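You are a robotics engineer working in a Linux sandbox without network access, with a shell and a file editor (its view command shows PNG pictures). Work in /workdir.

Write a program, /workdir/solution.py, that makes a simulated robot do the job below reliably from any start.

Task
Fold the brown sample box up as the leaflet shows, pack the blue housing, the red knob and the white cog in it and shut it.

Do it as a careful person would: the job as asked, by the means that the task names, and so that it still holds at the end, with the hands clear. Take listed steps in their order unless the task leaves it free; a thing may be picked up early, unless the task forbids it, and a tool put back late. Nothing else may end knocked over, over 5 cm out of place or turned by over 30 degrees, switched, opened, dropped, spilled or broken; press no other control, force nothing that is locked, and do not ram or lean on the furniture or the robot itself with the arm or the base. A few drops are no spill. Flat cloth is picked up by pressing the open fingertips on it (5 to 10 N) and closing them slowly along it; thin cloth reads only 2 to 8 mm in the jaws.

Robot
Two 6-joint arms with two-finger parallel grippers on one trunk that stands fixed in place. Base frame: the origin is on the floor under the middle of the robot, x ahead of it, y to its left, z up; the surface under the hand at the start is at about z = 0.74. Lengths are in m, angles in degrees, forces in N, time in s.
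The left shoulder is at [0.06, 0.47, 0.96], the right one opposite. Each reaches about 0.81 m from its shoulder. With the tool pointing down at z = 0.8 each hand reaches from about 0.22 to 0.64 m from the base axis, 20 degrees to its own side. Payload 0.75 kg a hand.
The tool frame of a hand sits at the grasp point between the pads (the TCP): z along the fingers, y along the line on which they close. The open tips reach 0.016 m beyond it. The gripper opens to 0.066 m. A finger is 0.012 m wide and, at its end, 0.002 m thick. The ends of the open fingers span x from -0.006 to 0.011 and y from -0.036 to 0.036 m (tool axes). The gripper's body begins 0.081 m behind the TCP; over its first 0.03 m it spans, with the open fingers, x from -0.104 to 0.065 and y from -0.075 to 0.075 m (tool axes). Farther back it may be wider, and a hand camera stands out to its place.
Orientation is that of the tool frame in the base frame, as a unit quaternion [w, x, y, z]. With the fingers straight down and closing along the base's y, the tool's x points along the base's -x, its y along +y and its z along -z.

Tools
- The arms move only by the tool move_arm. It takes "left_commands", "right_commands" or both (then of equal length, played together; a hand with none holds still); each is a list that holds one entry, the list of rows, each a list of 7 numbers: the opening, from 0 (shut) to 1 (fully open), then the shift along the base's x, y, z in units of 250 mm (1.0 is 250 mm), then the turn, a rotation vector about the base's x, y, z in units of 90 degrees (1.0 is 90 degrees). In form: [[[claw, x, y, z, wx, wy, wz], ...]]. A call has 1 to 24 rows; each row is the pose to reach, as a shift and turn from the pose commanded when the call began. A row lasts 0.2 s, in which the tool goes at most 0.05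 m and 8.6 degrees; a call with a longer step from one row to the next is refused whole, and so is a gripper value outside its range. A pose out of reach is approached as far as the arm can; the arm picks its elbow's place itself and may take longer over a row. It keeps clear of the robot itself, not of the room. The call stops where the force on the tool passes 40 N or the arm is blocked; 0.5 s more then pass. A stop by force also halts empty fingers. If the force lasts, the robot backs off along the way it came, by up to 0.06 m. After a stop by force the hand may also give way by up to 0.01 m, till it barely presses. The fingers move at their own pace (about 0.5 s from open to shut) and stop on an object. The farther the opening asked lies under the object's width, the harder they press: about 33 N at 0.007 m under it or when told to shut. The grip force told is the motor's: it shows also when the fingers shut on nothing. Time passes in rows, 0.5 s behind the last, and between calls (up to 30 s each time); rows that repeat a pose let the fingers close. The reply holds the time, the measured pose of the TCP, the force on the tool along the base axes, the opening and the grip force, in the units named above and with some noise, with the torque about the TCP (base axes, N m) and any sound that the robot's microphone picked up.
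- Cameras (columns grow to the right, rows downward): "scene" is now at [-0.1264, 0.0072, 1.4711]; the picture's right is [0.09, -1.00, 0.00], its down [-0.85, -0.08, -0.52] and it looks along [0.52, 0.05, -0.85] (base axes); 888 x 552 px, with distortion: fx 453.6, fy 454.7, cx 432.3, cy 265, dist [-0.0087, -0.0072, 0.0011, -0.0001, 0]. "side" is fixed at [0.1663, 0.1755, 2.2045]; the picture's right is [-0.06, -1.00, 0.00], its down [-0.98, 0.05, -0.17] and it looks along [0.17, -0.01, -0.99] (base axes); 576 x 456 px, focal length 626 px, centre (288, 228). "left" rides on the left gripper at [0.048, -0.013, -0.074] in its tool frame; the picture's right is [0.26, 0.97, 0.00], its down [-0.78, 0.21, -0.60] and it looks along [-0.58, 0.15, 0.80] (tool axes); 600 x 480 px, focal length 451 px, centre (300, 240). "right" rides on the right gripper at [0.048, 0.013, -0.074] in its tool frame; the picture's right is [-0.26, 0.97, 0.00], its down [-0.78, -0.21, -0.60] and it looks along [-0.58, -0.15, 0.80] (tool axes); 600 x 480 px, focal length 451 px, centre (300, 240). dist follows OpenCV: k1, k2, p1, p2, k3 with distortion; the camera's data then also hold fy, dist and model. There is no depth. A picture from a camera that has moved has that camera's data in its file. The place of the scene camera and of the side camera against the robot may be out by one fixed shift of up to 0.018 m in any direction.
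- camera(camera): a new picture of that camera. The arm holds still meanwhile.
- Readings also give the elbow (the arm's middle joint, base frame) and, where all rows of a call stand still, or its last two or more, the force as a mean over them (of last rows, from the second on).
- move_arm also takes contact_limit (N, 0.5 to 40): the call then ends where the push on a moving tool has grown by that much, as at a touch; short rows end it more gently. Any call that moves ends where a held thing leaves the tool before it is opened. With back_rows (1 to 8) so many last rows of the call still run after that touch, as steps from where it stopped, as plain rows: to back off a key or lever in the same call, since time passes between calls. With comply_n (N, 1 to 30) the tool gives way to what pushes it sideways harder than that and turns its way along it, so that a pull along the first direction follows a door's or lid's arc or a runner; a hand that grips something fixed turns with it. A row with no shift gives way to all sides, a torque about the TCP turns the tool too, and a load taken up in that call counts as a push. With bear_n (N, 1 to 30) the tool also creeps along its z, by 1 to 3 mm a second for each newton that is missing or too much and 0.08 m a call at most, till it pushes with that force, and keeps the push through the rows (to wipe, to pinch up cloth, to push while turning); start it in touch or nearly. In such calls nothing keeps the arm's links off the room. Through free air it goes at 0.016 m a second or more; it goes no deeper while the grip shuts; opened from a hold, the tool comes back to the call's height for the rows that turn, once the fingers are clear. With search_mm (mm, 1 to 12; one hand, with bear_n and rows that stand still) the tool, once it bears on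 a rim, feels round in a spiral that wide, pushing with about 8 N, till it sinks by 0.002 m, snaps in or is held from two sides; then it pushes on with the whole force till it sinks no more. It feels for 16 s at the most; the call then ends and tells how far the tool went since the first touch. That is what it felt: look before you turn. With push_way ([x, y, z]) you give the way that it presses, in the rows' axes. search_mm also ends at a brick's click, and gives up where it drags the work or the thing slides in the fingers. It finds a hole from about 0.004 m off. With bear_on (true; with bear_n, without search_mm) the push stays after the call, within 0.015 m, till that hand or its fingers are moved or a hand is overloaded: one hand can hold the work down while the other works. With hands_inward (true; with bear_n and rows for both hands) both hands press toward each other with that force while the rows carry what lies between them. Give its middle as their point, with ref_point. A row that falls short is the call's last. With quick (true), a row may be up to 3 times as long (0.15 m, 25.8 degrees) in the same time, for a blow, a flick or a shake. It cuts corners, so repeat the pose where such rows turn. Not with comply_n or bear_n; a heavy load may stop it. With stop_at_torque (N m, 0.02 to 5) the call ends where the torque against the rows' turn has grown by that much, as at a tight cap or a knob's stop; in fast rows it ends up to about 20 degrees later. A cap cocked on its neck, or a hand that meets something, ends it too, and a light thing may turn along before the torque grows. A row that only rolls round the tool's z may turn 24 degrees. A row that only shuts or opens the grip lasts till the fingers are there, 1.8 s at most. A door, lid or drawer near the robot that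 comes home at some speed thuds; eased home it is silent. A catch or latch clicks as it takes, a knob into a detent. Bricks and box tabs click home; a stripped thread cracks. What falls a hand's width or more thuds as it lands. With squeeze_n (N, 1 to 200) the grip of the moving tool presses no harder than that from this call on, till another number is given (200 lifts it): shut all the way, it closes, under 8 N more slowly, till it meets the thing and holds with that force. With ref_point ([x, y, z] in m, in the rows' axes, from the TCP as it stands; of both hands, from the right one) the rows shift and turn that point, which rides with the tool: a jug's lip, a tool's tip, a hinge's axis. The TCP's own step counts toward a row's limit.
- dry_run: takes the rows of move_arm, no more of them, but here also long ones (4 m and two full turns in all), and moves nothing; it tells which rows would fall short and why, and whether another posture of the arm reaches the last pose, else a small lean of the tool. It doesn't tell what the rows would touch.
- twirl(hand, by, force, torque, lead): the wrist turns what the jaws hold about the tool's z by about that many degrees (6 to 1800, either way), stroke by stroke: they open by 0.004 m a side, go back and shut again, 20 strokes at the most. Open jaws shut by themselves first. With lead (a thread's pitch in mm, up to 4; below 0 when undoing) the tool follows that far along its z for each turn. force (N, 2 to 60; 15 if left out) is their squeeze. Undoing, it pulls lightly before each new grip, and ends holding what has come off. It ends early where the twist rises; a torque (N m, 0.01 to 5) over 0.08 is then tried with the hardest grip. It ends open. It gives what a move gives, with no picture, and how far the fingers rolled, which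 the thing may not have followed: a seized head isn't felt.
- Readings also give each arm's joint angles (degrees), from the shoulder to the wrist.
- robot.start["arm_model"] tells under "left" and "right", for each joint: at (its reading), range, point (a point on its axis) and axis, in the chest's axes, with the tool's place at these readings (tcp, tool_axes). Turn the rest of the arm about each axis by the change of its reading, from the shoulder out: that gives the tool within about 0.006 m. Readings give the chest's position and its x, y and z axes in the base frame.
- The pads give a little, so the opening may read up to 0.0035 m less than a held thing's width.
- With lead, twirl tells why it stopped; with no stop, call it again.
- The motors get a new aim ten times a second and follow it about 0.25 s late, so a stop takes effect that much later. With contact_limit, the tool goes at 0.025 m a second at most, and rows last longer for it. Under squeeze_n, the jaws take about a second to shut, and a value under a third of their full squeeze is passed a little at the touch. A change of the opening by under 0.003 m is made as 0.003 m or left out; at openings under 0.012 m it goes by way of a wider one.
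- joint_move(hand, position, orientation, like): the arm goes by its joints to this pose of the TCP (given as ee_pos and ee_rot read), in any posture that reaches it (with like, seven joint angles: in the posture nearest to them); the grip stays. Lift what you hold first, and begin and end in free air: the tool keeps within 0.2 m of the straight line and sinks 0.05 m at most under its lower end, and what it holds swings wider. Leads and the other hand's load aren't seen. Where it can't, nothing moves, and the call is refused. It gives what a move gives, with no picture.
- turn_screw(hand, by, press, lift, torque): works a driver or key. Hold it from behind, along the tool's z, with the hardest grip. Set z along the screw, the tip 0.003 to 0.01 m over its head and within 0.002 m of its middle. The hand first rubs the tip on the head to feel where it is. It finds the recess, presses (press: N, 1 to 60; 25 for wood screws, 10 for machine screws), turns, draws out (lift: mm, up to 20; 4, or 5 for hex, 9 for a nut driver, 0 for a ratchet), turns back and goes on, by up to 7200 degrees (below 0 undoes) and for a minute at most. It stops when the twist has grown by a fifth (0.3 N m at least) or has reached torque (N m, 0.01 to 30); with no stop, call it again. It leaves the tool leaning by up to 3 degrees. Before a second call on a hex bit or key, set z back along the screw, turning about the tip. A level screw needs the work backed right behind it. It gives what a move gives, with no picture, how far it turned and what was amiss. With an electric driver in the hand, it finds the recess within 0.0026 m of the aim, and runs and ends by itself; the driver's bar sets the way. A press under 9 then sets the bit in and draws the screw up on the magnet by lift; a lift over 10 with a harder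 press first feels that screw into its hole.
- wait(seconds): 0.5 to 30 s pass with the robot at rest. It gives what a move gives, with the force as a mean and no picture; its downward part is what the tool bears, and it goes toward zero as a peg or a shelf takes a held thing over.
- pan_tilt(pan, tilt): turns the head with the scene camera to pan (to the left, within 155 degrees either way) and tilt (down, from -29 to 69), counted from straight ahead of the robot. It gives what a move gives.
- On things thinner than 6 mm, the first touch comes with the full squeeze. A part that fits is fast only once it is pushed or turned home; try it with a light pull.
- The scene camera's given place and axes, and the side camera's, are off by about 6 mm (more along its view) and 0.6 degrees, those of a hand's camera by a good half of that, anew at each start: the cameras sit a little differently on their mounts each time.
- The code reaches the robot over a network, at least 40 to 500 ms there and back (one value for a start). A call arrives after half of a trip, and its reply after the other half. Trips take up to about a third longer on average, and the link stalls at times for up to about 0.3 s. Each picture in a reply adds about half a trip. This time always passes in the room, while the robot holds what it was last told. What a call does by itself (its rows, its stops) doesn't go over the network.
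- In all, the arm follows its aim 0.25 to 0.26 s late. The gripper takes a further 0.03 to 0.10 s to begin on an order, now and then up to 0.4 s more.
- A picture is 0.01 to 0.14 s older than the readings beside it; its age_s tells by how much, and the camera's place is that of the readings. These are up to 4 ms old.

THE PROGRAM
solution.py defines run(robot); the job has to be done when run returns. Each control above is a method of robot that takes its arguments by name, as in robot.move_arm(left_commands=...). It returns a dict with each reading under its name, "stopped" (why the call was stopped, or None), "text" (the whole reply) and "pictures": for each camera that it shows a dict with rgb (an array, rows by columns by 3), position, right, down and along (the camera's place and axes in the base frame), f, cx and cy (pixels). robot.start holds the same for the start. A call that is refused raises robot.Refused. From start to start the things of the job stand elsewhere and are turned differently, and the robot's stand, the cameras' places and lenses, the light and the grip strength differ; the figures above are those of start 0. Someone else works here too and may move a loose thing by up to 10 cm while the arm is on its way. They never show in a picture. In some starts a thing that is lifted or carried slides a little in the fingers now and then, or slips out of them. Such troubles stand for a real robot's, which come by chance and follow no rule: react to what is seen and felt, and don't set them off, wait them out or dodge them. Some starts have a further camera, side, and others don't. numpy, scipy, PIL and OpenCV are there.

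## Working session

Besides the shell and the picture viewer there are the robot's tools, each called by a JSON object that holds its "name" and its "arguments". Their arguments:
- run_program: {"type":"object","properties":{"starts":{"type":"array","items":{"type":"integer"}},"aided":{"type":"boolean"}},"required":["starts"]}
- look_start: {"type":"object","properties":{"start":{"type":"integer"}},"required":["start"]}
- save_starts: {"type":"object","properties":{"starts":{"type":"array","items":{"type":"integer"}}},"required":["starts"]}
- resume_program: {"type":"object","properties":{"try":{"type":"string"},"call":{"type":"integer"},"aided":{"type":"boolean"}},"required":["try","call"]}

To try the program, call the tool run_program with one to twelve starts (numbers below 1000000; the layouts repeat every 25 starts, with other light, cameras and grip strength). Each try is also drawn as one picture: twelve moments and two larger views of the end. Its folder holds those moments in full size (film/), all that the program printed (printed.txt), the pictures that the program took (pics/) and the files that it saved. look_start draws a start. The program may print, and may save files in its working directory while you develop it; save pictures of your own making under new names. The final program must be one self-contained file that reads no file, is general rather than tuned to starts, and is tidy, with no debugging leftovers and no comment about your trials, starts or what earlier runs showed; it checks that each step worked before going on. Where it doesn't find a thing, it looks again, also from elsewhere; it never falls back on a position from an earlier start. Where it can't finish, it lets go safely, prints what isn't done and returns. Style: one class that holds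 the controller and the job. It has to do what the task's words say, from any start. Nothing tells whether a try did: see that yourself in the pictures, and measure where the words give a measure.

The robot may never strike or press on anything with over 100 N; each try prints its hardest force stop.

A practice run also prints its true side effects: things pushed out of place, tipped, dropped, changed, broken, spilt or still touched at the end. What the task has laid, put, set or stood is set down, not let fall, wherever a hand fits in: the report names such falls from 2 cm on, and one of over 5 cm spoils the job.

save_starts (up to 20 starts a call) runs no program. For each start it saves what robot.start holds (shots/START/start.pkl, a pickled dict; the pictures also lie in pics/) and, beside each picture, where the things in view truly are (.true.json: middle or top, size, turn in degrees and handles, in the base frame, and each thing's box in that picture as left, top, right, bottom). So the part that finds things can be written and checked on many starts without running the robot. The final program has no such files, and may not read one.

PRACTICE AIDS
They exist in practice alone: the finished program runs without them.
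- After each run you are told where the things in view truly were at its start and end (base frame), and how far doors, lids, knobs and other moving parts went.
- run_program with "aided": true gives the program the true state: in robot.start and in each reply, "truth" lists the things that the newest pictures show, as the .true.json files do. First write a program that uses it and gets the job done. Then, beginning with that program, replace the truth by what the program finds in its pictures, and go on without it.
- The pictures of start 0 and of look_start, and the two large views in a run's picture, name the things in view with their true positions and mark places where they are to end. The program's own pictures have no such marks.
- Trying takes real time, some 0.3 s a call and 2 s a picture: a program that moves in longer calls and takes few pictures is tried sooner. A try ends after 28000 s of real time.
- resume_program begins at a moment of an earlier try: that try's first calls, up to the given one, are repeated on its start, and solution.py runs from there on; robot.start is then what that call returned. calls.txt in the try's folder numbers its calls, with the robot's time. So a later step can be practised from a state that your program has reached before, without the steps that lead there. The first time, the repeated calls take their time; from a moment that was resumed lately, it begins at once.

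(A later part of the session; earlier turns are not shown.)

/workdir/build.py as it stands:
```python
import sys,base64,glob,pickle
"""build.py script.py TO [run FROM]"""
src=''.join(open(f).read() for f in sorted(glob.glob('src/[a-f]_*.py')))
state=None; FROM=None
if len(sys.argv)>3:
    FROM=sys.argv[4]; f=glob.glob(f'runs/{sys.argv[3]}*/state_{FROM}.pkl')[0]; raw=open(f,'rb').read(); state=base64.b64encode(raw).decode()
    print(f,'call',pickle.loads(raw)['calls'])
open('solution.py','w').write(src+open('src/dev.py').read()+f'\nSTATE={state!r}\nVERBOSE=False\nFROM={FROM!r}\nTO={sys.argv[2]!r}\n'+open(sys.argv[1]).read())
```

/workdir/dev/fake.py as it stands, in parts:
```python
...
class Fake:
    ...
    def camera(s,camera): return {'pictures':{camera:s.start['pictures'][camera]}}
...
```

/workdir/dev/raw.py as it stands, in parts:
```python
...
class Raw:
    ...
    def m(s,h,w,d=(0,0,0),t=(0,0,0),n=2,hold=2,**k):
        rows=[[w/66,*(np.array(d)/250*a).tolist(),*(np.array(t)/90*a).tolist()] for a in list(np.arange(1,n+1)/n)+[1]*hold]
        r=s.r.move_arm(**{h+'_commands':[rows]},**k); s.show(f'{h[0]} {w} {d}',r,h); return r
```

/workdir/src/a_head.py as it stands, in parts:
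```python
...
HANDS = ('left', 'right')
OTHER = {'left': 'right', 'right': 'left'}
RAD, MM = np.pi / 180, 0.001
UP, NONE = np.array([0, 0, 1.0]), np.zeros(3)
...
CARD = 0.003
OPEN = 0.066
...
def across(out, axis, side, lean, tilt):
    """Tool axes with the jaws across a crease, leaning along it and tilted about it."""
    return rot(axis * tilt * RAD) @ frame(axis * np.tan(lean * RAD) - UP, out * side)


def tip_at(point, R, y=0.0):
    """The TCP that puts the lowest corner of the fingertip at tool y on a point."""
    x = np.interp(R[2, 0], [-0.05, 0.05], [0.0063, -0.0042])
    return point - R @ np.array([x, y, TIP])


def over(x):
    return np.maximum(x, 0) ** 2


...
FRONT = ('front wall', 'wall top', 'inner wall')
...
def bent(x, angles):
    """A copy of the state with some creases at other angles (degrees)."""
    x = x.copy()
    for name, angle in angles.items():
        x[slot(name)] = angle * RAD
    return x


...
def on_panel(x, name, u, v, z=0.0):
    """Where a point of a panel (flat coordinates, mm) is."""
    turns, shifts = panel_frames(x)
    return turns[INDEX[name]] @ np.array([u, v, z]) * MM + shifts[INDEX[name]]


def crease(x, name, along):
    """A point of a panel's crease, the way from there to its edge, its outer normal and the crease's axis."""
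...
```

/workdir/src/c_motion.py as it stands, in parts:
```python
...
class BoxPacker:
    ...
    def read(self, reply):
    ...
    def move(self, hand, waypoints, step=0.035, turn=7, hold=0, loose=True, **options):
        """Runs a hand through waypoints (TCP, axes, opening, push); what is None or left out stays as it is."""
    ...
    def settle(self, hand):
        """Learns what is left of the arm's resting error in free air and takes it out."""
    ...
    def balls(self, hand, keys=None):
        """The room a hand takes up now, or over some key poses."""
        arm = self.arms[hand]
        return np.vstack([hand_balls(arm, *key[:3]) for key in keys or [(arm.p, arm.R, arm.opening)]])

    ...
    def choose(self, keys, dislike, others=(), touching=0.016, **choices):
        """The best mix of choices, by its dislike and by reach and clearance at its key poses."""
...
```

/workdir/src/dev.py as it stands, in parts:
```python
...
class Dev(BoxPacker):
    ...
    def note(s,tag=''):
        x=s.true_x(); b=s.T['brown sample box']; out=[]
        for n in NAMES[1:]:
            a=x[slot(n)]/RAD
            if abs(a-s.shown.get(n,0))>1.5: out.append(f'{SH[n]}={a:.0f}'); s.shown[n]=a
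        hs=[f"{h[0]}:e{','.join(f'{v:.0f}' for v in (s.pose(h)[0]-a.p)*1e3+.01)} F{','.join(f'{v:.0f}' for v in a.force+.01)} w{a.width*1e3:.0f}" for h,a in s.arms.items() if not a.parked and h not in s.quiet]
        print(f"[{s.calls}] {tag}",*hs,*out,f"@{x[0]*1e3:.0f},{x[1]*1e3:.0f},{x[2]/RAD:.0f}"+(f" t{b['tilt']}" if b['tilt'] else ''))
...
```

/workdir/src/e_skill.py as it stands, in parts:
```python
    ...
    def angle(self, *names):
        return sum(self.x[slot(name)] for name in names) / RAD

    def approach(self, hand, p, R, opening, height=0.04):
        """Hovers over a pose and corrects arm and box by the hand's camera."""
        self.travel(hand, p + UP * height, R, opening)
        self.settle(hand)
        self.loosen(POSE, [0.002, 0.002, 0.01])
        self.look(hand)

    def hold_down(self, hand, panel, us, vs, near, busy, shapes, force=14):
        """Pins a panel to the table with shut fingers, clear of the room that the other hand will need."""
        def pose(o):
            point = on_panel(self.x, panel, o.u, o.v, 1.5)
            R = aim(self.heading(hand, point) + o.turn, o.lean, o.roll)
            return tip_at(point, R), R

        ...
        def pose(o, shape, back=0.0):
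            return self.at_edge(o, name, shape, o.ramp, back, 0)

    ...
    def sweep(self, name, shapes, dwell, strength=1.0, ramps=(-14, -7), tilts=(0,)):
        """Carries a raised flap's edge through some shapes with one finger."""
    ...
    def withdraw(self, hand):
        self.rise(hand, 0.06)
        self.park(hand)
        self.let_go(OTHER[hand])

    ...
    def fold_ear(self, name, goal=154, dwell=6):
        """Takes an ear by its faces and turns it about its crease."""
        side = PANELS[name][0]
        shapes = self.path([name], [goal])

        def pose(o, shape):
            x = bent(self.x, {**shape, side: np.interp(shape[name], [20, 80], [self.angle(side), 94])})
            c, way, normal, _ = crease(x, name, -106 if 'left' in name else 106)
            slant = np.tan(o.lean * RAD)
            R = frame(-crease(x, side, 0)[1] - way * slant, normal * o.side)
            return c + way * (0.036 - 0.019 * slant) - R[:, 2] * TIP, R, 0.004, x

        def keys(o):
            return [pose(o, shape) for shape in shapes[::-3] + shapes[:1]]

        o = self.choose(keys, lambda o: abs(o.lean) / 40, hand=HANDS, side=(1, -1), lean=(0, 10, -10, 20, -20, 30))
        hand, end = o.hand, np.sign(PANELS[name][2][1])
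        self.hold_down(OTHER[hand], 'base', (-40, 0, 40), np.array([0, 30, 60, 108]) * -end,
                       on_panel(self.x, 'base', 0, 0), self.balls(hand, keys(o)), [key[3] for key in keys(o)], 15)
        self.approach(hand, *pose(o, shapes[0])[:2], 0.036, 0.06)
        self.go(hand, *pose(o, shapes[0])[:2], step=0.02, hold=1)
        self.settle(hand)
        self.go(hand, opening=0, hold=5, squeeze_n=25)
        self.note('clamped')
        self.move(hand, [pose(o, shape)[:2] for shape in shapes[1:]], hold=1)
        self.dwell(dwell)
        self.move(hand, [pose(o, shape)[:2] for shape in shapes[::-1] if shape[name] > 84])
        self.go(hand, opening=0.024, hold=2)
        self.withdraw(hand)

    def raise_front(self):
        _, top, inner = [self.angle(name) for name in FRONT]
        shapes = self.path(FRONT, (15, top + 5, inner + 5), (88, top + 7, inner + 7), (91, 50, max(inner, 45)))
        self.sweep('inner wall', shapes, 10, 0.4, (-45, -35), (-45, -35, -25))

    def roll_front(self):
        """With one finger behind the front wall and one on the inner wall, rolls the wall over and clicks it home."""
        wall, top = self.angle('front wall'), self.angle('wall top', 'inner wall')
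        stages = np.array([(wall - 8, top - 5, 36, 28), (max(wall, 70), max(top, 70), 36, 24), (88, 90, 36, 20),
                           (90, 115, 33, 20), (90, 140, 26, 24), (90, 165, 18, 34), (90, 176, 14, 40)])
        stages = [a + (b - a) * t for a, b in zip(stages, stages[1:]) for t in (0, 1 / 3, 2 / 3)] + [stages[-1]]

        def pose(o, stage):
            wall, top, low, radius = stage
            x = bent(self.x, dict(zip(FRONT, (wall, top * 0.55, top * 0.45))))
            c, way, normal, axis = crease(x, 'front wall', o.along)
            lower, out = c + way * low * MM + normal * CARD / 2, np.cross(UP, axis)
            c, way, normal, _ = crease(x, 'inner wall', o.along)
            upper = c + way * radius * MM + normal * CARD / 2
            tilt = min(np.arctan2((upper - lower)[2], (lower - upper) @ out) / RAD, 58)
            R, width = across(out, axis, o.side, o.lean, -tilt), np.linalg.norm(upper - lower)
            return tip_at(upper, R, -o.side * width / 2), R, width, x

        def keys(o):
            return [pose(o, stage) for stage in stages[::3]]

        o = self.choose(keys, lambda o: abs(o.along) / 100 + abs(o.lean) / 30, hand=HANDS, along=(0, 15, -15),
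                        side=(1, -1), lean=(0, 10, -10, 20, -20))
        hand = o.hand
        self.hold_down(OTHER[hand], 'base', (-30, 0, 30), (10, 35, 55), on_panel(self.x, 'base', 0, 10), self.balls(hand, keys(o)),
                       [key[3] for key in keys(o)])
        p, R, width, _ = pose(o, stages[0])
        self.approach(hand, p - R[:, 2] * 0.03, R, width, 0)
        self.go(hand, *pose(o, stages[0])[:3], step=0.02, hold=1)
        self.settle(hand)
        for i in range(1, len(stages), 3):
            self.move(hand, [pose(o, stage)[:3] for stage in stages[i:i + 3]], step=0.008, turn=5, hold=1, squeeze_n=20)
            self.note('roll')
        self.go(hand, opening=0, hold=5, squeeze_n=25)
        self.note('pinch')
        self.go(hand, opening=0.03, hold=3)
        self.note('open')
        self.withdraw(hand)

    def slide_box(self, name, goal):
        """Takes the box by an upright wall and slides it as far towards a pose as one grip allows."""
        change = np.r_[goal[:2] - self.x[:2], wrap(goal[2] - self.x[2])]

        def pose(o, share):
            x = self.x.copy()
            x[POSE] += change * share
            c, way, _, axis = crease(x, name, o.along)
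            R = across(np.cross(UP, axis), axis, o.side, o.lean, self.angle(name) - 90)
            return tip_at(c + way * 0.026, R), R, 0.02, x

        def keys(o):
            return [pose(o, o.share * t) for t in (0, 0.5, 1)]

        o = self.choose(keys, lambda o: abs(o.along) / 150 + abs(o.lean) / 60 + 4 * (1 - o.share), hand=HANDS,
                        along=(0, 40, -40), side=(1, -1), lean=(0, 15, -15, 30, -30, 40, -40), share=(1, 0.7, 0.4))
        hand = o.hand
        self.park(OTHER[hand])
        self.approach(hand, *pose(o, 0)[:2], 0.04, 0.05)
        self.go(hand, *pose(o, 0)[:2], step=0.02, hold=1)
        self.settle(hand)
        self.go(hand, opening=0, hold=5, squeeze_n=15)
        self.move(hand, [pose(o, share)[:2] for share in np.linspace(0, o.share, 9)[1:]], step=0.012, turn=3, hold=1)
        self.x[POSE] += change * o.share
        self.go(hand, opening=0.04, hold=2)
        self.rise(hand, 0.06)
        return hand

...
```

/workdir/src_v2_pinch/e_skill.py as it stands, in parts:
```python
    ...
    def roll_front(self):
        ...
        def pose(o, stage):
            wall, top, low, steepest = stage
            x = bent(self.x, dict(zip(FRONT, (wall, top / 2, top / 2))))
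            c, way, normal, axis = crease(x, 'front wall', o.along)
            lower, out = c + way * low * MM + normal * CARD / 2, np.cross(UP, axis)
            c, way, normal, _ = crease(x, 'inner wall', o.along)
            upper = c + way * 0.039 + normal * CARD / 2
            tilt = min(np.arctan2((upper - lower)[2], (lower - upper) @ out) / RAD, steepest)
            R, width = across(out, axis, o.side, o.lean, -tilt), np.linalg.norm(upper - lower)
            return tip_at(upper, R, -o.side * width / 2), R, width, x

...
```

{"name": "resume_program", "arguments": {"try": "047_start4", "call": 387, "aided": true}}

```text
start 4: the program ran to its end; ended at 825 s after 16 calls; force stops 0; side effects: sample box is still touched; sample box inner is still touched; picture: runs/048_start4/film.png
truly, at the start (base frame, m): brown sample box middle [0.435, -0.02, 0.741], turned -2.0 degrees; blue housing middle [0.62, 0.39, 0.75], turned 100.0 degrees; brown sample box inside top [0.435, -0.019, 0.743], turned -2.0 degrees; red knob middle [0.516, -0.27, 0.75], turned -91.0 degrees; white cog middle [0.295, -0.218, 0.75], turned -129.0 degrees; brown sample box left back ear middle [0.321, 0.091, 0.741], turned to 0.0 degrees (shut 90.0, open 0.0); brown sample box left lid wing middle [0.335, 0.198, 0.741], turned to 0.0 degrees (shut 90.0, open 0.0); brown sample box back wall middle [0.438, 0.088, 0.741], turned to -0.0 degrees (shut 90.0, open 0.0); brown sample box left side middle [0.317, -0.016, 0.741], turned to 0.0 degrees (shut 90.0, open 0.0); brown sample box lid middle [0.442, 0.191, 0.741], turned to 0.0 degrees (shut 90.0, open 0.0); brown sample box left front ear middle [0.313, -0.124, 0.741], turned to -0.0 degrees (shut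 90.0, open 0.0); brown sample box front wall middle [0.431, -0.129, 0.741], turned to -0.0 degrees (shut 90.0, open 0.0); brown sample box wall top middle [0.43, -0.158, 0.741], turned to -0.0 degrees (shut 90.0, open 0.0); brown sample box inner wall middle [0.429, -0.188, 0.741], turned to -0.0 degrees (shut 90.0, open 0.0); brown sample box lid flap middle [0.446, 0.289, 0.741], turned to 0.0 degrees (shut 90.0, open 0.0); brown sample box right back ear middle [0.556, 0.083, 0.741], turned to 0.0 degrees (shut 90.0, open 0.0)
truly, at the end (base frame, m): brown sample box middle [0.367, -0.007, 0.741], turned -3.0 degrees; blue housing middle [0.62, 0.39, 0.75], turned 100.0 degrees; brown sample box inside top [0.367, -0.005, 0.743], turned -3.0 degrees; red knob middle [0.562, -0.378, 0.75], turned -60.0 degrees; white cog middle [0.499, -0.439, 0.75], turned -128.0 degrees; brown sample box inner wall middle [0.364, -0.071, 0.792], turned to 50.3 degrees (shut 90.0, open 0.0); brown sample box wall top middle [0.362, -0.099, 0.795], turned to 66.0 degrees (shut 90.0, open 0.0); brown sample box front wall middle [0.363, -0.095, 0.767], turned to 74.9 degrees (shut 90.0, open 0.0); brown sample box right back ear middle [0.434, 0.071, 0.768], turned to 84.4 degrees (shut 90.0, open 0.0); brown sample box back wall middle [0.373, 0.101, 0.741], turned to 0.0 degrees (shut 90.0, open 0.0); brown sample box right front ear middle [0.425, -0.089, 0.768], turned to 88.6 degrees (shut 90.0, open 0.0); brown sample box left front ear middle [0.301, -0.083, 0.768], turned to 88.6 degrees (shut 90.0, open 0.0); brown sample box left back ear middle [0.309, 0.078, 0.768], turned to 82.6 degrees (shut 90.0, open 0.0); brown sample box right side middle [0.459, -0.012, 0.768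], turned to 89.3 degrees (shut 90.0, open 0.0); brown sample box left side middle [0.275, -0.002, 0.768], turned to 89.3 degrees (shut 90.0, open 0.0); brown sample box lid middle [0.378, 0.204, 0.742], turned to -0.0 degrees (shut 90.0, open 0.0)
truly, parts that move: brown sample box left back ear turns from 90 (shut) to 0 (open) degrees: 0 at the start, 0 to 82.6 on the way, 82.6 at the end; brown sample box left lid wing turns from 90 (shut) to 0 (open) degrees: 0 at the start, 0 to 0 on the way, 0 at the end; brown sample box back wall turns from 90 (shut) to 0 (open) degrees: -0 at the start, -0 to 0.5 on the way, 0 at the end; brown sample box left side turns from 90 (shut) to 0 (open) degrees: 0 at the start, 0 to 90.5 on the way, 89.3 at the end; brown sample box lid turns from 90 (shut) to 0 (open) degrees: 0 at the start, 0 to 0 on the way, -0 at the end; brown sample box left front ear turns from 90 (shut) to 0 (open) degrees: -0 at the start, -0 to 93.7 on the way, 88.6 at the end; brown sample box front wall turns from 90 (shut) to 0 (open) degrees: -0 at the start, -0 to 90.6 on the way, 74.9 at the end; brown sample box wall top turns from 90 (shut) to 0 (open) degrees: -0 at the start, -0 to 66 on the way, 66 at the end
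r 0 (0, 0, 0) [374, -72, 784] [-4, -8, 14] w20 g32 iw=62 fw=90 rfe=90 rbe=84 lfe=90 lbe=83 rs=90 ls=90 
r 0 (0, 0, 4) [374, -72, 784] [-4, -8, 7] w20 g32  
r 0 (0, 0, 4) [374, -72, 784] [4, 4, 3] w20 g31  
r 0 (0, 0, 4) [374, -72, 784] [5, 4, 1] w20 g31  
r 0 (0, 0, 4) [372, -74, 784] [3, 2, 1] w20 g30 iw=64 fw=89 
r 0 (0, 0, 4) [372, -74, 786] [3, 2, -3] w19 g28 iw=69 
r 0 (0, 0, -4) [372, -74, 786] [5, 4, 0] w19 g27 iw=70 
r 0 (0, 0, -4) [372, -74, 786] [-1, -1, 0] w18 g27 iw=72 
r 0 (0, 0, -4) [372, -74, 784] [0, -1, 5] w18 g26 iw=76 fw=90 
r 0 (0, 0, -4) [372, -74, 784] [-1, -2, 10] w18 g26  
r 0 (0, 0, -4) [372, -74, 784] [-2, -6, 17] w18 g25 iw=77 
r 0 (0, 0, -4) [372, -74, 784] [-2, -5, 24] w18 g26  
r 14 (0, 0, 0) [372, -74, 784] [-1, -2, 22] w18 g20  
r 14 (0, 0, -4) [372, -74, 784] [-8, -11, 27] w18 g20  
r 40 (0, 0, 0) [368, -73, 767] [-2, -1, 4] w40 g1 iw=69 fw=88 
r 40 (0, 0, 60) [363, -76, 810] [1, 0, -6] w40 g0 iw=50 fw=75 rfe=89 lfe=89 rs=89 ls=89
```

```bash
cd /workdir; python3 - <<'E'
p='src/e_skill.py'; s=open(p).read()
s=s.replace("""(max(wall, 70), max(top, 70), 36, 24), (88, 90, 36, 20),
                           (90, 115, 33, 20), (90, 140, 26, 24), (90, 165, 18, 34), (90, 176, 14, 40)])""",
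"""(max(wall, 70), max(top, 70), 36, 24), (88, 90, 36, 22),
                           (90, 115, 33, 24), (90, 135, 24, 34), (90, 150, 12, 45)])""")
s=s.replace("""        self.go(hand, opening=0, hold=5, squeeze_n=25)
        self.note('pinch')
""","""        self.go(hand, opening=0, hold=5, squeeze_n=200)
        self.note('pinch')
        for i in range(3):
            self.go(hand, push=UP * 4 * i, hold=3)
            self.note('pinch')
        self.go(hand, push=-UP * 10, hold=3)
        self.note('down')
""")
s=s.replace("step=0.008, turn=5, hold=1, squeeze_n=20)","step=0.008, turn=5, hold=1)")
open(p,'w').write(s)
E
python3 build.py dev/s1.py rolled 046 raised
```

```text
runs/046_start4/state_raised.pkl call 362
```

{"name": "resume_program", "arguments": {"try": "046_start4", "call": 362, "aided": true}}

```text
start 4: the program ran to its end; ended at 811 s after 30 calls; force stops 0; side effects: none; picture: runs/049_start4/film.png
truly, at the start (base frame, m): brown sample box middle [0.435, -0.02, 0.741], turned -2.0 degrees; blue housing middle [0.62, 0.39, 0.75], turned 100.0 degrees; brown sample box inside top [0.435, -0.019, 0.743], turned -2.0 degrees; red knob middle [0.516, -0.27, 0.75], turned -91.0 degrees; white cog middle [0.295, -0.218, 0.75], turned -129.0 degrees; brown sample box left back ear middle [0.321, 0.091, 0.741], turned to 0.0 degrees (shut 90.0, open 0.0); brown sample box left lid wing middle [0.335, 0.198, 0.741], turned to 0.0 degrees (shut 90.0, open 0.0); brown sample box back wall middle [0.438, 0.088, 0.741], turned to -0.0 degrees (shut 90.0, open 0.0); brown sample box left side middle [0.317, -0.016, 0.741], turned to 0.0 degrees (shut 90.0, open 0.0); brown sample box lid middle [0.442, 0.191, 0.741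], turned to 0.0 degrees (shut 90.0, open 0.0); brown sample box left front ear middle [0.313, -0.124, 0.741], turned to -0.0 degrees (shut 90.0, open 0.0); brown sample box front wall middle [0.431, -0.129, 0.741], turned to -0.0 degrees (shut 90.0, open 0.0); brown sample box wall top middle [0.43, -0.158, 0.741], turned to -0.0 degrees (shut 90.0, open 0.0); brown sample box inner wall middle [0.429, -0.188, 0.741], turned to -0.0 degrees (shut 90.0, open 0.0); brown sample box lid flap middle [0.446, 0.289, 0.741], turned to 0.0 degrees (shut 90.0, open 0.0); brown sample box right back ear middle [0.556, 0.083, 0.741], turned to 0.0 degrees (shut 90.0, open 0.0)
truly, at the end (base frame, m): brown sample box middle [0.368, -0.006, 0.742], turned -2.0 degrees; blue housing middle [0.62, 0.39, 0.75], turned 100.0 degrees; brown sample box inside top [0.368, -0.004, 0.743], turned -2.0 degrees; red knob middle [0.562, -0.378, 0.75], turned -60.0 degrees; white cog middle [0.499, -0.439, 0.75], turned -128.0 degrees; brown sample box lid flap middle [0.381, 0.304, 0.742], turned to 0.0 degrees (shut 90.0, open 0.0); brown sample box left lid wing middle [0.27, 0.213, 0.742], turned to 0.0 degrees (shut 90.0, open 0.0); brown sample box lid middle [0.377, 0.205, 0.742], turned to -0.0 degrees (shut 90.0, open 0.0); brown sample box wall top middle [0.364, -0.119, 0.787], turned to 56.5 degrees (shut 90.0, open 0.0); brown sample box right lid wing middle [0.484, 0.204, 0.742], turned to 0.2 degrees (shut 90.0, open 0.0); brown sample box inner wall middle [0.364, -0.097, 0.805], turned to 35.0 degrees (shut 90.0, open 0.0); spacer tube middle [0.325, -0.757, 0.828], turned -90.0 degrees; brown sample box front wall middle [0.364, -0.104, 0.763], turned to 51.9 degrees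 (shut 90.0, open 0.0); brown sample box left front ear middle [0.302, -0.083, 0.769], turned to 86.1 degrees (shut 90.0, open 0.0); brown sample box back wall middle [0.373, 0.102, 0.742], turned to 0.0 degrees (shut 90.0, open 0.0); brown sample box left back ear middle [0.308, 0.079, 0.769], turned to 82.6 degrees (shut 90.0, open 0.0)
truly, parts that move: brown sample box left back ear turns from 90 (shut) to 0 (open) degrees: 0 at the start, 0 to 82.6 on the way, 82.6 at the end; brown sample box left lid wing turns from 90 (shut) to 0 (open) degrees: 0 at the start, 0 to 0 on the way, 0 at the end; brown sample box back wall turns from 90 (shut) to 0 (open) degrees: -0 at the start, -0 to -0 on the way, 0 at the end; brown sample box left side turns from 90 (shut) to 0 (open) degrees: 0 at the start, 0 to 90.5 on the way, 87.9 at the end; brown sample box lid turns from 90 (shut) to 0 (open) degrees: 0 at the start, 0 to 0 on the way, -0 at the end; brown sample box left front ear turns from 90 (shut) to 0 (open) degrees: -0 at the start, -0 to 94.1 on the way, 86.1 at the end; brown sample box front wall turns from 90 (shut) to 0 (open) degrees: -0 at the start, -0 to 90.6 on the way, 51.9 at the end; brown sample box wall top turns from 90 (shut) to 0 (open) degrees: -0 at the start, -0 to 98.1 on the way, 56.5 at the end
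[377] roll l:e1,-1,2 F-2,4,16 w0 r:e2,0,-1 F-6,-4,6 w42 fw=72 wt=49 @368,-6,-2
[378] roll l:e1,-1,2 F-2,3,16 w0 r:e3,-0,2 F0,-2,-4 w36 fw=90 wt=58 iw=15 lfe=92 rfe=92 @368,-6,-2
[379] roll l:e1,-1,2 F-3,4,15 w0 r:e4,-0,2 F-6,-8,7 w33 wt=79 iw=22 lfe=94 rfe=94 @368,-6,-2
[380] roll l:e1,-1,2 F-2,4,14 w0 r:e4,-0,3 F-6,-8,8 w34 wt=98 iw=26 ls=90 rs=90 @368,-6,-2
[381] roll l:e1,-1,2 F-3,4,16 w0 r:e3,-0,4 F-5,-7,6 w32 iw=47 lfe=92 rfe=92 @368,-6,-2
[382] pinch l:e2,-1,2 F-3,4,14 w0 r:e3,-5,2 F-1,-4,11 w22 iw=61 lfe=90 rfe=90 @368,-6,-2
[383] pinch l:e2,-1,2 F-3,5,15 w0 r:e3,-5,2 F-1,-4,11 w22 @368,-6,-2
[384] pinch l:e2,-1,2 F-3,5,16 w0 r:e4,-5,2 F-3,-8,7 w22 @368,-6,-2
[385] pinch l:e2,-1,2 F-3,4,16 w0 r:e4,-5,2 F-5,-10,3 w21 iw=63 @368,-6,-2
[386] down l:e2,-1,2 F-2,3,15 w0 r:e4,-5,2 F-1,-6,22 w21 @368,-6,-2
[387] open l:e2,-1,2 F-3,4,15 w0 r:e-7,-1,-10 F-2,-1,5 w30 iw=61 @368,-6,-2
[392] == rolled fw=52 wt=56 iw=35 ls=88 lfe=86 rs=88 rfe=86 @368,-6,-2
```

```bash
cd /workdir; python3 - <<'E'
p='src/e_skill.py'; s=open(p).read()
a=s.index("        stages = np.array([(wall - 8"); b=s.index("        stages = [a + (b - a) * t for a, b in zip(stages, stages[1:])",a)
s=s[:a]+"""        stages = np.array([(wall - 8, top - 5, 38, 40), (80, max(top, 45), 38, 42), (90, max(top, 80), 38, 42),
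                           (90, 110, 33, 42), (90, 135, 24, 42), (90, 155, 12, 43)])
"""+s[b:]
s=s.replace("(wall, top * 0.55, top * 0.45)","(wall, top / 2, top / 2)")
s=s.replace("-tilt), np.linalg.norm(upper - lower)","-tilt), min(np.linalg.norm(upper - lower), OPEN)")
s=s.replace("(88, top + 7, inner + 7), (91, 50, max(inner, 45)))","(92, top + 7, inner + 7))")
s=s.replace("self.sweep('inner wall', shapes, 10, 0.4","self.sweep('inner wall', shapes, 4, 0.4")
open(p,'w').write(s)
E
python3 build.py dev/s1.py rolled 046 rbe
```

```text
runs/046_start4/state_rbe.pkl call 307
```

{"name": "resume_program", "arguments": {"try": "046_start4", "call": 307, "aided": true}}

```text
start 4: the program ran to its end; ended at 797 s after 85 calls; force stops 0; side effects: none; picture: runs/050_start4/film.png
truly, at the start (base frame, m): brown sample box middle [0.435, -0.02, 0.741], turned -2.0 degrees; blue housing middle [0.62, 0.39, 0.75], turned 100.0 degrees; brown sample box inside top [0.435, -0.019, 0.743], turned -2.0 degrees; red knob middle [0.516, -0.27, 0.75], turned -91.0 degrees; white cog middle [0.295, -0.218, 0.75], turned -129.0 degrees; brown sample box left back ear middle [0.321, 0.091, 0.741], turned to 0.0 degrees (shut 90.0, open 0.0); brown sample box left lid wing middle [0.335, 0.198, 0.741], turned to 0.0 degrees (shut 90.0, open 0.0); brown sample box back wall middle [0.438, 0.088, 0.741], turned to -0.0 degrees (shut 90.0, open 0.0); brown sample box left side middle [0.317, -0.016, 0.741], turned to 0.0 degrees (shut 90.0, open 0.0); brown sample box lid middle [0.442, 0.191, 0.741], turned to 0.0 degrees (shut 90.0, open 0.0); brown sample box left front ear middle [0.313, -0.124, 0.741], turned to -0.0 degrees (shut 90.0, open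 0.0); brown sample box front wall middle [0.431, -0.129, 0.741], turned to -0.0 degrees (shut 90.0, open 0.0); brown sample box wall top middle [0.43, -0.158, 0.741], turned to -0.0 degrees (shut 90.0, open 0.0); brown sample box inner wall middle [0.429, -0.188, 0.741], turned to -0.0 degrees (shut 90.0, open 0.0); brown sample box lid flap middle [0.446, 0.289, 0.741], turned to 0.0 degrees (shut 90.0, open 0.0); brown sample box right back ear middle [0.556, 0.083, 0.741], turned to 0.0 degrees (shut 90.0, open 0.0)
truly, at the end (base frame, m): brown sample box middle [0.368, -0.006, 0.742], turned -2.0 degrees; blue housing middle [0.62, 0.39, 0.75], turned 100.0 degrees; brown sample box inside top [0.368, -0.004, 0.743], turned -2.0 degrees; red knob middle [0.562, -0.378, 0.75], turned -60.0 degrees; white cog middle [0.499, -0.439, 0.75], turned -128.0 degrees; brown sample box lid flap middle [0.381, 0.304, 0.741], turned to 0.0 degrees (shut 90.0, open 0.0); brown sample box left lid wing middle [0.27, 0.213, 0.742], turned to 0.0 degrees (shut 90.0, open 0.0); brown sample box lid middle [0.377, 0.206, 0.742], turned to -0.0 degrees (shut 90.0, open 0.0); brown sample box wall top middle [0.364, -0.119, 0.787], turned to 56.9 degrees (shut 90.0, open 0.0); brown sample box right lid wing middle [0.484, 0.204, 0.742], turned to 0.2 degrees (shut 90.0, open 0.0); brown sample box inner wall middle [0.365, -0.096, 0.805], turned to 35.2 degrees (shut 90.0, open 0.0); spacer tube middle [0.325, -0.757, 0.828], turned -90.0 degrees; brown sample box front wall middle [0.364, -0.103, 0.763], turned to 52.0 degrees (shut 90.0, open 0.0); brown sample box left front ear middle [0.302, -0.083, 0.769], turned to 86.1 degrees (shut 90.0, open 0.0); brown sample box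 left back ear middle [0.308, 0.079, 0.769], turned to 82.6 degrees (shut 90.0, open 0.0); brown sample box back wall middle [0.373, 0.103, 0.742], turned to 0.0 degrees (shut 90.0, open 0.0)
truly, parts that move: brown sample box left back ear turns from 90 (shut) to 0 (open) degrees: 0 at the start, -13.1 to 147.2 on the way, 82.6 at the end; brown sample box left lid wing turns from 90 (shut) to 0 (open) degrees: 0 at the start, 0 to 0 on the way, 0 at the end; brown sample box back wall turns from 90 (shut) to 0 (open) degrees: -0 at the start, -0.7 to -0 on the way, 0 at the end; brown sample box left side turns from 90 (shut) to 0 (open) degrees: 0 at the start, 0 to 91.9 on the way, 87.9 at the end; brown sample box lid turns from 90 (shut) to 0 (open) degrees: 0 at the start, -0.1 to 0.1 on the way, -0 at the end; brown sample box left front ear turns from 90 (shut) to 0 (open) degrees: -0 at the start, -13.1 to 145.9 on the way, 86.1 at the end; brown sample box front wall turns from 90 (shut) to 0 (open) degrees: -0 at the start, -0 to 90.6 on the way, 52 at the end; brown sample box wall top turns from 90 (shut) to 0 (open) degrees: -0 at the start, -0 to 98 on the way, 56.9 at the end
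[328] prised l:e-0,-1,2 F4,-2,16 w0 r:e-9,27,10 F1,0,-7 w66 wt=7 iw=6 @368,-6,-2
[334] lift @368,-6,-2
[351] peak l:e-1,-0,2 F-3,3,18 w0 r:e0,1,-0 F-8,-7,3 w66 fw=87 wt=18 iw=15 ls=86 lfe=89 rs=86 rfe=89 @368,-6,-2
[358] == raised fw=48 wt=10 iw=9 lfe=86 rfe=86 @368,-6,-2
[375] roll l:e-2,1,1 F-4,3,14 w0 r:e0,-3,-3 F-5,-5,5 w62 fw=88 wt=13 iw=11 lfe=89 rfe=89 @368,-6,-2
[376] roll l:e-2,1,1 F-3,3,15 w0 r:e6,-2,-0 F-6,-8,4 w56 fw=91 wt=52 iw=23 lfe=93 rfe=93 @368,-6,-2
[377] roll l:e-2,1,1 F-3,3,14 w0 r:e6,-0,2 F-5,-7,6 w48 wt=78 lfe=95 rs=88 rfe=95 @368,-6,-2
[378] roll l:e-2,1,1 F-3,2,14 w0 r:e5,0,3 F-5,-9,7 w39 wt=98 iw=27 ls=90 lfe=93 rs=90 rfe=93 @368,-6,-2
   STOP move_arm stopped in row 4 (right hand): the held thing left the tool; the comma
[381] roll l:e-2,1,1 F-1,1,18 w0 r:e5,0,6 F8,6,1 w28 iw=50 lfe=91 rfe=91 @368,-6,-2
[382] pinch l:e-2,1,1 F-0,1,17 w0 r:e5,-3,6 F1,-1,3 w20 iw=61 @368,-6,-2
[383] pinch l:e-2,1,1 F-1,2,17 w0 r:e5,-3,6 F2,-1,3 w20 @368,-6,-2
[384] pinch l:e-2,1,1 F-1,3,17 w0 r:e5,-3,6 F5,1,1 w20 @368,-6,-2
[385] pinch l:e-2,1,1 F-0,3,17 w0 r:e5,-4,6 F7,4,-2 w19 fw=89 iw=63 @368,-6,-2
[386] down l:e-2,1,1 F-1,2,17 w0 r:e5,-4,6 F0,-2,9 w19 wt=96 @368,-5,-2
[387] open l:e-2,1,1 F-1,2,17 w0 r:e-1,1,4 F1,3,5 w30 wt=93 iw=54 @368,-5,-2
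[392] == rolled fw=52 wt=57 iw=35 ls=88 lfe=86 rs=88 rfe=86 @368,-6,-2
```

```bash
cd /workdir; cat dev/raw.py > solution.py; cat >> solution.py <<'E'
def run(robot):
    j=Raw(robot); robot.camera(camera='scene')
    k=dict(ref_point=[0,0,-.016],hold=3)
    for i in range(4): j.m('right',0,(0,0,1),(4,0,0),**k)
    for i in range(6): j.m('right',0,(0,0,-1),(-4,0,0),**k)
    j.m('right',14); j.m('right',30)
E
```

```text
(no output)
```

{"name": "resume_program", "arguments": {"try": "050_start4", "call": 382, "aided": true}}

```text
start 4: the program ran to its end; ended at 800 s after 13 calls; force stops 0; side effects: sample box is still touched; sample box front is still touched; sample box inner is still touched; picture: runs/051_start4/film.png
truly, at the start (base frame, m): brown sample box middle [0.435, -0.02, 0.741], turned -2.0 degrees; blue housing middle [0.62, 0.39, 0.75], turned 100.0 degrees; brown sample box inside top [0.435, -0.019, 0.743], turned -2.0 degrees; red knob middle [0.516, -0.27, 0.75], turned -91.0 degrees; white cog middle [0.295, -0.218, 0.75], turned -129.0 degrees; brown sample box left back ear middle [0.321, 0.091, 0.741], turned to 0.0 degrees (shut 90.0, open 0.0); brown sample box left lid wing middle [0.335, 0.198, 0.741], turned to 0.0 degrees (shut 90.0, open 0.0); brown sample box back wall middle [0.438, 0.088, 0.741], turned to -0.0 degrees (shut 90.0, open 0.0); brown sample box left side middle [0.317, -0.016, 0.741], turned to 0.0 degrees (shut 90.0, open 0.0); brown sample box lid middle [0.442, 0.191, 0.741], turned to 0.0 degrees (shut 90.0, open 0.0); brown sample box left front ear middle [0.313, -0.124, 0.741], turned to -0.0 degrees (shut 90.0, open 0.0); brown sample box front wall middle [0.431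, -0.129, 0.741], turned to -0.0 degrees (shut 90.0, open 0.0); brown sample box wall top middle [0.43, -0.158, 0.741], turned to -0.0 degrees (shut 90.0, open 0.0); brown sample box inner wall middle [0.429, -0.188, 0.741], turned to -0.0 degrees (shut 90.0, open 0.0); brown sample box lid flap middle [0.446, 0.289, 0.741], turned to 0.0 degrees (shut 90.0, open 0.0); brown sample box right back ear middle [0.556, 0.083, 0.741], turned to 0.0 degrees (shut 90.0, open 0.0)
truly, at the end (base frame, m): brown sample box middle [0.368, -0.005, 0.741], turned -3.0 degrees; blue housing middle [0.62, 0.39, 0.75], turned 100.0 degrees; brown sample box inside top [0.368, -0.004, 0.743], turned -3.0 degrees; red knob middle [0.562, -0.378, 0.75], turned -60.0 degrees; white cog middle [0.499, -0.439, 0.75], turned -128.0 degrees; brown sample box inner wall middle [0.365, -0.068, 0.775], turned to 74.7 degrees (shut 90.0, open 0.0); brown sample box front wall middle [0.364, -0.088, 0.768], turned to 87.2 degrees (shut 90.0, open 0.0); brown sample box wall top middle [0.364, -0.086, 0.796], turned to 73.8 degrees (shut 90.0, open 0.0); brown sample box right front ear middle [0.426, -0.087, 0.768], turned to 89.4 degrees (shut 90.0, open 0.0); brown sample box back wall middle [0.373, 0.103, 0.742], turned to 0.0 degrees (shut 90.0, open 0.0); brown sample box right back ear middle [0.434, 0.073, 0.768], turned to 84.4 degrees (shut 90.0, open 0.0); brown sample box left front ear middle [0.301, -0.081, 0.768], turned to 89.4 degrees (shut 90.0, open 0.0); brown sample box left back ear middle [0.309, 0.079, 0.768], turned to 82.6 degrees (shut 90.0, open 0.0); brown sample box right side middle [0.459, -0.01, 0.768], turned to 89.2 degrees (shut 90.0, open 0.0); brown sample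 box left side middle [0.276, -0.001, 0.768], turned to 89.1 degrees (shut 90.0, open 0.0); brown sample box lid middle [0.378, 0.206, 0.742], turned to -0.0 degrees (shut 90.0, open 0.0)
truly, parts that move: brown sample box left back ear turns from 90 (shut) to 0 (open) degrees: 0 at the start, 0 to 82.6 on the way, 82.6 at the end; brown sample box left lid wing turns from 90 (shut) to 0 (open) degrees: 0 at the start, 0 to 0 on the way, 0 at the end; brown sample box back wall turns from 90 (shut) to 0 (open) degrees: -0 at the start, -0 to -0 on the way, 0 at the end; brown sample box left side turns from 90 (shut) to 0 (open) degrees: 0 at the start, 0 to 90.5 on the way, 89.1 at the end; brown sample box lid turns from 90 (shut) to 0 (open) degrees: 0 at the start, 0 to 0 on the way, -0 at the end; brown sample box left front ear turns from 90 (shut) to 0 (open) degrees: -0 at the start, -0 to 95 on the way, 89.4 at the end; brown sample box front wall turns from 90 (shut) to 0 (open) degrees: -0 at the start, -0 to 90.6 on the way, 87.2 at the end; brown sample box wall top turns from 90 (shut) to 0 (open) degrees: -0 at the start, -0 to 98 on the way, 73.8 at the end
r 0 (0, 0, 1) [373, -78, 779] [4, 2, 5] w18 g33 fw=89 iw=74 wt=89 rfe=90 rbe=84 lfe=90 lbe=83 rs=90 ls=90 
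r 0 (0, 0, 1) [373, -80, 779] [4, -1, 4] w16 g33 iw=86 wt=81 
r 0 (0, 0, 1) [373, -82, 779] [1, -1, -2] w17 g33 iw=91 wt=77 
r 0 (0, 0, 1) [373, -82, 778] [8, 2, -1] w20 g33 iw=90 wt=75 
r 0 (0, 0, -1) [371, -83, 779] [-4, -6, -3] w17 g33 iw=92 wt=77 
r 0 (0, 0, -1) [371, -82, 780] [-8, -12, 1] w15 g34 iw=93 
r 0 (0, 0, -1) [371, -81, 781] [-8, -14, 2] w14 g32  
r 0 (0, 0, -1) [372, -80, 781] [-8, -13, 5] w14 g33  
r 0 (0, 0, -1) [372, -78, 781] [-10, -15, 5] w14 g33 iw=95 
r 0 (0, 0, -1) [372, -76, 780] [-10, -17, 7] w13 g33 iw=98 fw=90 wt=72 
r 14 (0, 0, 0) [373, -74, 781] [-3, -6, 7] w16 g12 iw=89 wt=78 ls=89 
r 30 (0, 0, 0) [370, -70, 781] [-4, -6, 3] w30 g0 iw=75 fw=87 wt=74 rs=89
```

```bash
cd /workdir; python3 - <<'E'
p='src/e_skill.py'; s=open(p).read()
s=s.replace("(90, 110, 33, 42), (90, 135, 24, 42), (90, 155, 12, 43)])","(90, 110, 33, 42), (90, 135, 24, 44), (90, 148, 11, 58)])")
s=s.replace("(wall, top / 2, top / 2)","(wall, min(top * 0.65, 90), top - min(top * 0.65, 90))")
s=s.replace("[pose(o, stage)[:3] for stage in stages[i:i + 3]], step=0.008, turn=5, hold=1)","[(*pose(o, stage)[:3], -UP * np.interp(stage[1], [80, 130], [0, 6])) for stage in stages[i:i + 3]],\n                      step=0.008, turn=5, hold=1)")
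a=s.index("        self.go(hand, opening=0, hold=5, squeeze_n=200)"); b=s.index("        self.go(hand, opening=0.03, hold=3)")
s=s[:a]+"""        c, _, _, axis = crease(self.x, 'front wall', o.along)
        out = np.cross(UP, axis)
        for tilt, gap in (8, 0.022), (0, 0.014), (-5, 0.01), (3, 0.01), (8, 0.01):
            R = across(out, axis, o.side, o.lean, tilt)
            self.go(hand, tip_at(c + out * (CARD - gap) / 2 + UP * 0.007, R), R, 0, NONE, turn=4, hold=3, squeeze_n=200)
            self.note('pinch')
"""+s[b:]
open(p,'w').write(s)
E
python3 build.py dev/s1.py rolled 050 raised
```

```text
runs/050_start4/state_raised.pkl call 358
```

{"name": "resume_program", "arguments": {"try": "050_start4", "call": 358, "aided": true}}

```text
start 4: the program ran to its end; ended at 787 s after 29 calls; force stops 1, the hardest at 40 N; side effects: sample box is still touched; sample box front is still touched; sample box inner is still touched; sample box back is still touched; picture: runs/052_start4/film.png
truly, at the start (base frame, m): brown sample box middle [0.435, -0.02, 0.741], turned -2.0 degrees; blue housing middle [0.62, 0.39, 0.75], turned 100.0 degrees; brown sample box inside top [0.435, -0.019, 0.743], turned -2.0 degrees; red knob middle [0.516, -0.27, 0.75], turned -91.0 degrees; white cog middle [0.295, -0.218, 0.75], turned -129.0 degrees; brown sample box left back ear middle [0.321, 0.091, 0.741], turned to 0.0 degrees (shut 90.0, open 0.0); brown sample box left lid wing middle [0.335, 0.198, 0.741], turned to 0.0 degrees (shut 90.0, open 0.0); brown sample box back wall middle [0.438, 0.088, 0.741], turned to -0.0 degrees (shut 90.0, open 0.0); brown sample box left side middle [0.317, -0.016, 0.741], turned to 0.0 degrees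 (shut 90.0, open 0.0); brown sample box lid middle [0.442, 0.191, 0.741], turned to 0.0 degrees (shut 90.0, open 0.0); brown sample box left front ear middle [0.313, -0.124, 0.741], turned to -0.0 degrees (shut 90.0, open 0.0); brown sample box front wall middle [0.431, -0.129, 0.741], turned to -0.0 degrees (shut 90.0, open 0.0); brown sample box wall top middle [0.43, -0.158, 0.741], turned to -0.0 degrees (shut 90.0, open 0.0); brown sample box inner wall middle [0.429, -0.188, 0.741], turned to -0.0 degrees (shut 90.0, open 0.0); brown sample box lid flap middle [0.446, 0.289, 0.741], turned to 0.0 degrees (shut 90.0, open 0.0); brown sample box right back ear middle [0.556, 0.083, 0.741], turned to 0.0 degrees (shut 90.0, open 0.0)
truly, at the end (base frame, m): brown sample box middle [0.361, -0.041, 0.788], turned 0.0 degrees; blue housing middle [0.62, 0.39, 0.75], turned 100.0 degrees; brown sample box inside top [0.361, -0.039, 0.788], turned 0.0 degrees; red knob middle [0.562, -0.378, 0.75], turned -60.0 degrees; white cog middle [0.499, -0.439, 0.75], turned -128.0 degrees; brown sample box front wall middle [0.361, -0.096, 0.855], turned to 88.3 degrees (shut 90.0, open 0.0); brown sample box back wall middle [0.36, 0.054, 0.743], turned to 29.7 degrees (shut 90.0, open 0.0); brown sample box inner wall middle [0.361, -0.08, 0.853], turned to 107.3 degrees (shut 90.0, open 0.0); brown sample box wall top middle [0.361, -0.079, 0.878], turned to 49.3 degrees (shut 90.0, open 0.0); brown sample box right back ear middle [0.423, 0.042, 0.767], turned to 83.2 degrees (shut 90.0, open 0.0); brown sample box left front ear middle [0.298, -0.093, 0.853], turned to 89.5 degrees (shut 90.0, open 0.0); brown sample box right front ear middle [0.424, -0.093, 0.853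], turned to 89.5 degrees (shut 90.0, open 0.0); brown sample box left back ear middle [0.297, 0.042, 0.767], turned to 83.3 degrees (shut 90.0, open 0.0); brown sample box lid middle [0.36, 0.157, 0.741], turned to 2.8 degrees (shut 90.0, open 0.0); brown sample box left side middle [0.269, -0.027, 0.81], turned to 88.8 degrees (shut 90.0, open 0.0); brown sample box right side middle [0.453, -0.027, 0.81], turned to 88.8 degrees (shut 90.0, open 0.0)
truly, parts that move: brown sample box left back ear turns from 90 (shut) to 0 (open) degrees: 0 at the start, 0 to 83.3 on the way, 83.3 at the end; brown sample box left lid wing turns from 90 (shut) to 0 (open) degrees: 0 at the start, 0 to 0 on the way, 0 at the end; brown sample box back wall turns from 90 (shut) to 0 (open) degrees: -0 at the start, -0 to 29.7 on the way, 29.7 at the end; brown sample box left side turns from 90 (shut) to 0 (open) degrees: 0 at the start, 0 to 90.2 on the way, 88.8 at the end; brown sample box lid turns from 90 (shut) to 0 (open) degrees: 0 at the start, 0 to 2.8 on the way, 2.8 at the end; brown sample box left front ear turns from 90 (shut) to 0 (open) degrees: -0 at the start, -0 to 92.6 on the way, 89.5 at the end; brown sample box front wall turns from 90 (shut) to 0 (open) degrees: -0 at the start, -0 to 90.5 on the way, 88.3 at the end; brown sample box wall top turns from 90 (shut) to 0 (open) degrees: -0 at the start, -0 to 97.2 on the way, 49.3 at the end
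[375] roll l:e1,2,2 F-1,2,14 w0 r:e1,-2,-0 F-6,-6,4 w62 fw=88 wt=13 iw=11 lfe=89 rs=89 rfe=90 @370,-6,-3
[376] roll l:e1,2,2 F-1,2,14 w0 r:e4,-2,2 F-5,-8,4 w55 fw=90 wt=51 iw=23 lfe=93 @370,-6,-3
[377] roll l:e1,2,2 F-1,1,15 w0 r:e0,-1,-1 F-5,-7,5 w49 wt=87 ls=89 @370,-6,-3
[378] roll l:e1,2,2 F-1,2,13 w0 r:e-3,0,-4 F-5,-8,5 w39 wt=97 iw=42 @370,-6,-3
[379] roll l:e1,2,2 F-1,0,14 w0 r:e-5,1,-3 F-8,-12,7 w42 lfe=90 @370,-6,-3
[380] pinch l:e1,2,2 F-2,3,15 w0 r:e-5,2,0 F10,14,-7 w23 wt=33 iw=126 @370,-6,-2 t1
[381] pinch l:e-1,0,2 F-0,0,14 w0 r:e-7,4,-4 F11,18,-14 w21 wt=31 iw=130 @368,-8,-3
[382] pinch l:e-4,-2,2 F-2,-0,14 w0 r:e-9,3,-5 F11,18,-14 w21 rbe=83 @366,-11,-2 t1
[383] pinch l:e-4,-2,2 F-1,-1,13 w0 r:e-7,3,-0 F-10,-12,3 w22 bw=2 @366,-11,-2 t2
[384] pinch l:e-3,-2,2 F-2,-0,15 w0 r:e-7,3,1 F-11,-14,6 w22 iw=129 @367,-11,-2 t2
[385] open l:e-3,-2,2 F-1,0,13 w0 r:e-7,3,-1 F-7,-8,2 w29 fw=88 wt=51 iw=106 @367,-11,-2 t1
   STOP move_arm stopped in row 3 (right hand): the force on the tool passed its limit 
RuntimeError('the right hand was stopped: stopped in row 3 (right hand): the force on the tool passed its limit at 40 N (the readings are from after the stop); the commanded pose is now the measured one') [('withdraw', 747), ('park', 563), ('travel', 556), ('move', 466)]
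[387] fail l:e0,0,0 F3,-3,0 w0 r:e0,0,0 F-6,-10,0 w29 bw=30 lid=3 @361,-42,0 t32
```

```bash
cd /workdir; python3 - <<'E'
p='src/e_skill.py'; s=open(p).read()
a=s.index("    def roll_front"); b=s.index("    def slide_box")
s=s[:a]+'''    def roll_front(self):
        """With one finger behind the front wall and one on the inner wall, rolls the wall over and clicks it home."""
        wall, top = self.angle('front wall'), self.angle('wall top', 'inner wall')
        stages = between([(wall - 8, top - 5, 40, -58), (80, max(top, 45), 42, -58), (90, max(top, 80), 42, -35),
                          (90, 110, 42, -10), (90, 135, 41, 5), (90, 152, 41, 12)], 3)
        pinches = (90, 162, 41, 8), (90, 172, 40, 2), (90, 180, 39, -3), (90, 180, 41, 3), (90, 180, 43, 8)

        def pose(o, stage):
            wall, top, radius, tilt = stage
            x = bent(self.x, dict(zip(FRONT, (wall, min(top * 0.65, 90), top - min(top * 0.65, 90)))))
            c, way, normal, axis = crease(x, 'inner wall', o.along)
            tip, R = c + way * radius * MM + normal * CARD / 2, across(np.cross(UP, axis), axis, o.side, o.lean, tilt)
            c, way, normal, _ = crease(x, 'front wall', o.along)
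            corner, closing = c + way * 0.053 + normal * CARD / 2 - tip, R[:, 1] * o.side
            width = min(max(corner @ closing, corner @ normal / max(closing @ normal, 0.1)), OPEN)
            return tip_at(tip, R, -o.side * width / 2), R, width, x

        def keys(o):
            return [pose(o, stage) for stage in stages[::3]]

        o = self.choose(keys, lambda o: abs(o.along) / 100 + abs(o.lean) / 30, hand=HANDS, along=(0, 15, -15),
                        side=(1, -1), lean=(0, 10, -10, 20, -20))
        hand = o.hand
        self.hold_down(OTHER[hand], 'base', (-30, 0, 30), (10, 35, 55), on_panel(self.x, 'base', 0, 10),
                       self.balls(hand, keys(o)), [key[3] for key in keys(o)])
        p, R, width, _ = pose(o, stages[0])
        self.approach(hand, p - R[:, 2] * 0.03, R, width, 0)
        self.go(hand, *pose(o, stages[0])[:3], step=0.02, hold=1)
        self.settle(hand)
        self.move(hand, [(*pose(o, stage)[:3], -UP * np.interp(stage[1], [80, 130], [0, 3])) for stage in stages],
                  step=0.008, turn=5, hold=1)
        self.note('roll')
        for stage in pinches:
            self.go(hand, *pose(o, stage)[:2], 0, NONE, turn=3, hold=3, squeeze_n=200)
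            self.note('pinch')
        self.go(hand, opening=0.013, hold=3)
        self.note('open')
        self.go(hand, opening=0.03, hold=3)
        self.note('open')
        self.withdraw(hand)

'''+s[b:]
open(p,'w').write(s)
p='src/a_head.py'; s=open(p).read()
s=s.replace('''def over(x):''','''def between(stages, parts):
    stages = np.array(stages, float)
    return [a + (b - a) * i / parts for a, b in zip(stages, stages[1:]) for i in range(parts)] + [stages[-1]]


def over(x):''')
open(p,'w').write(s)
E
python3 build.py dev/s1.py rolled 050 raised
```

```text
runs/050_start4/state_raised.pkl call 358
```

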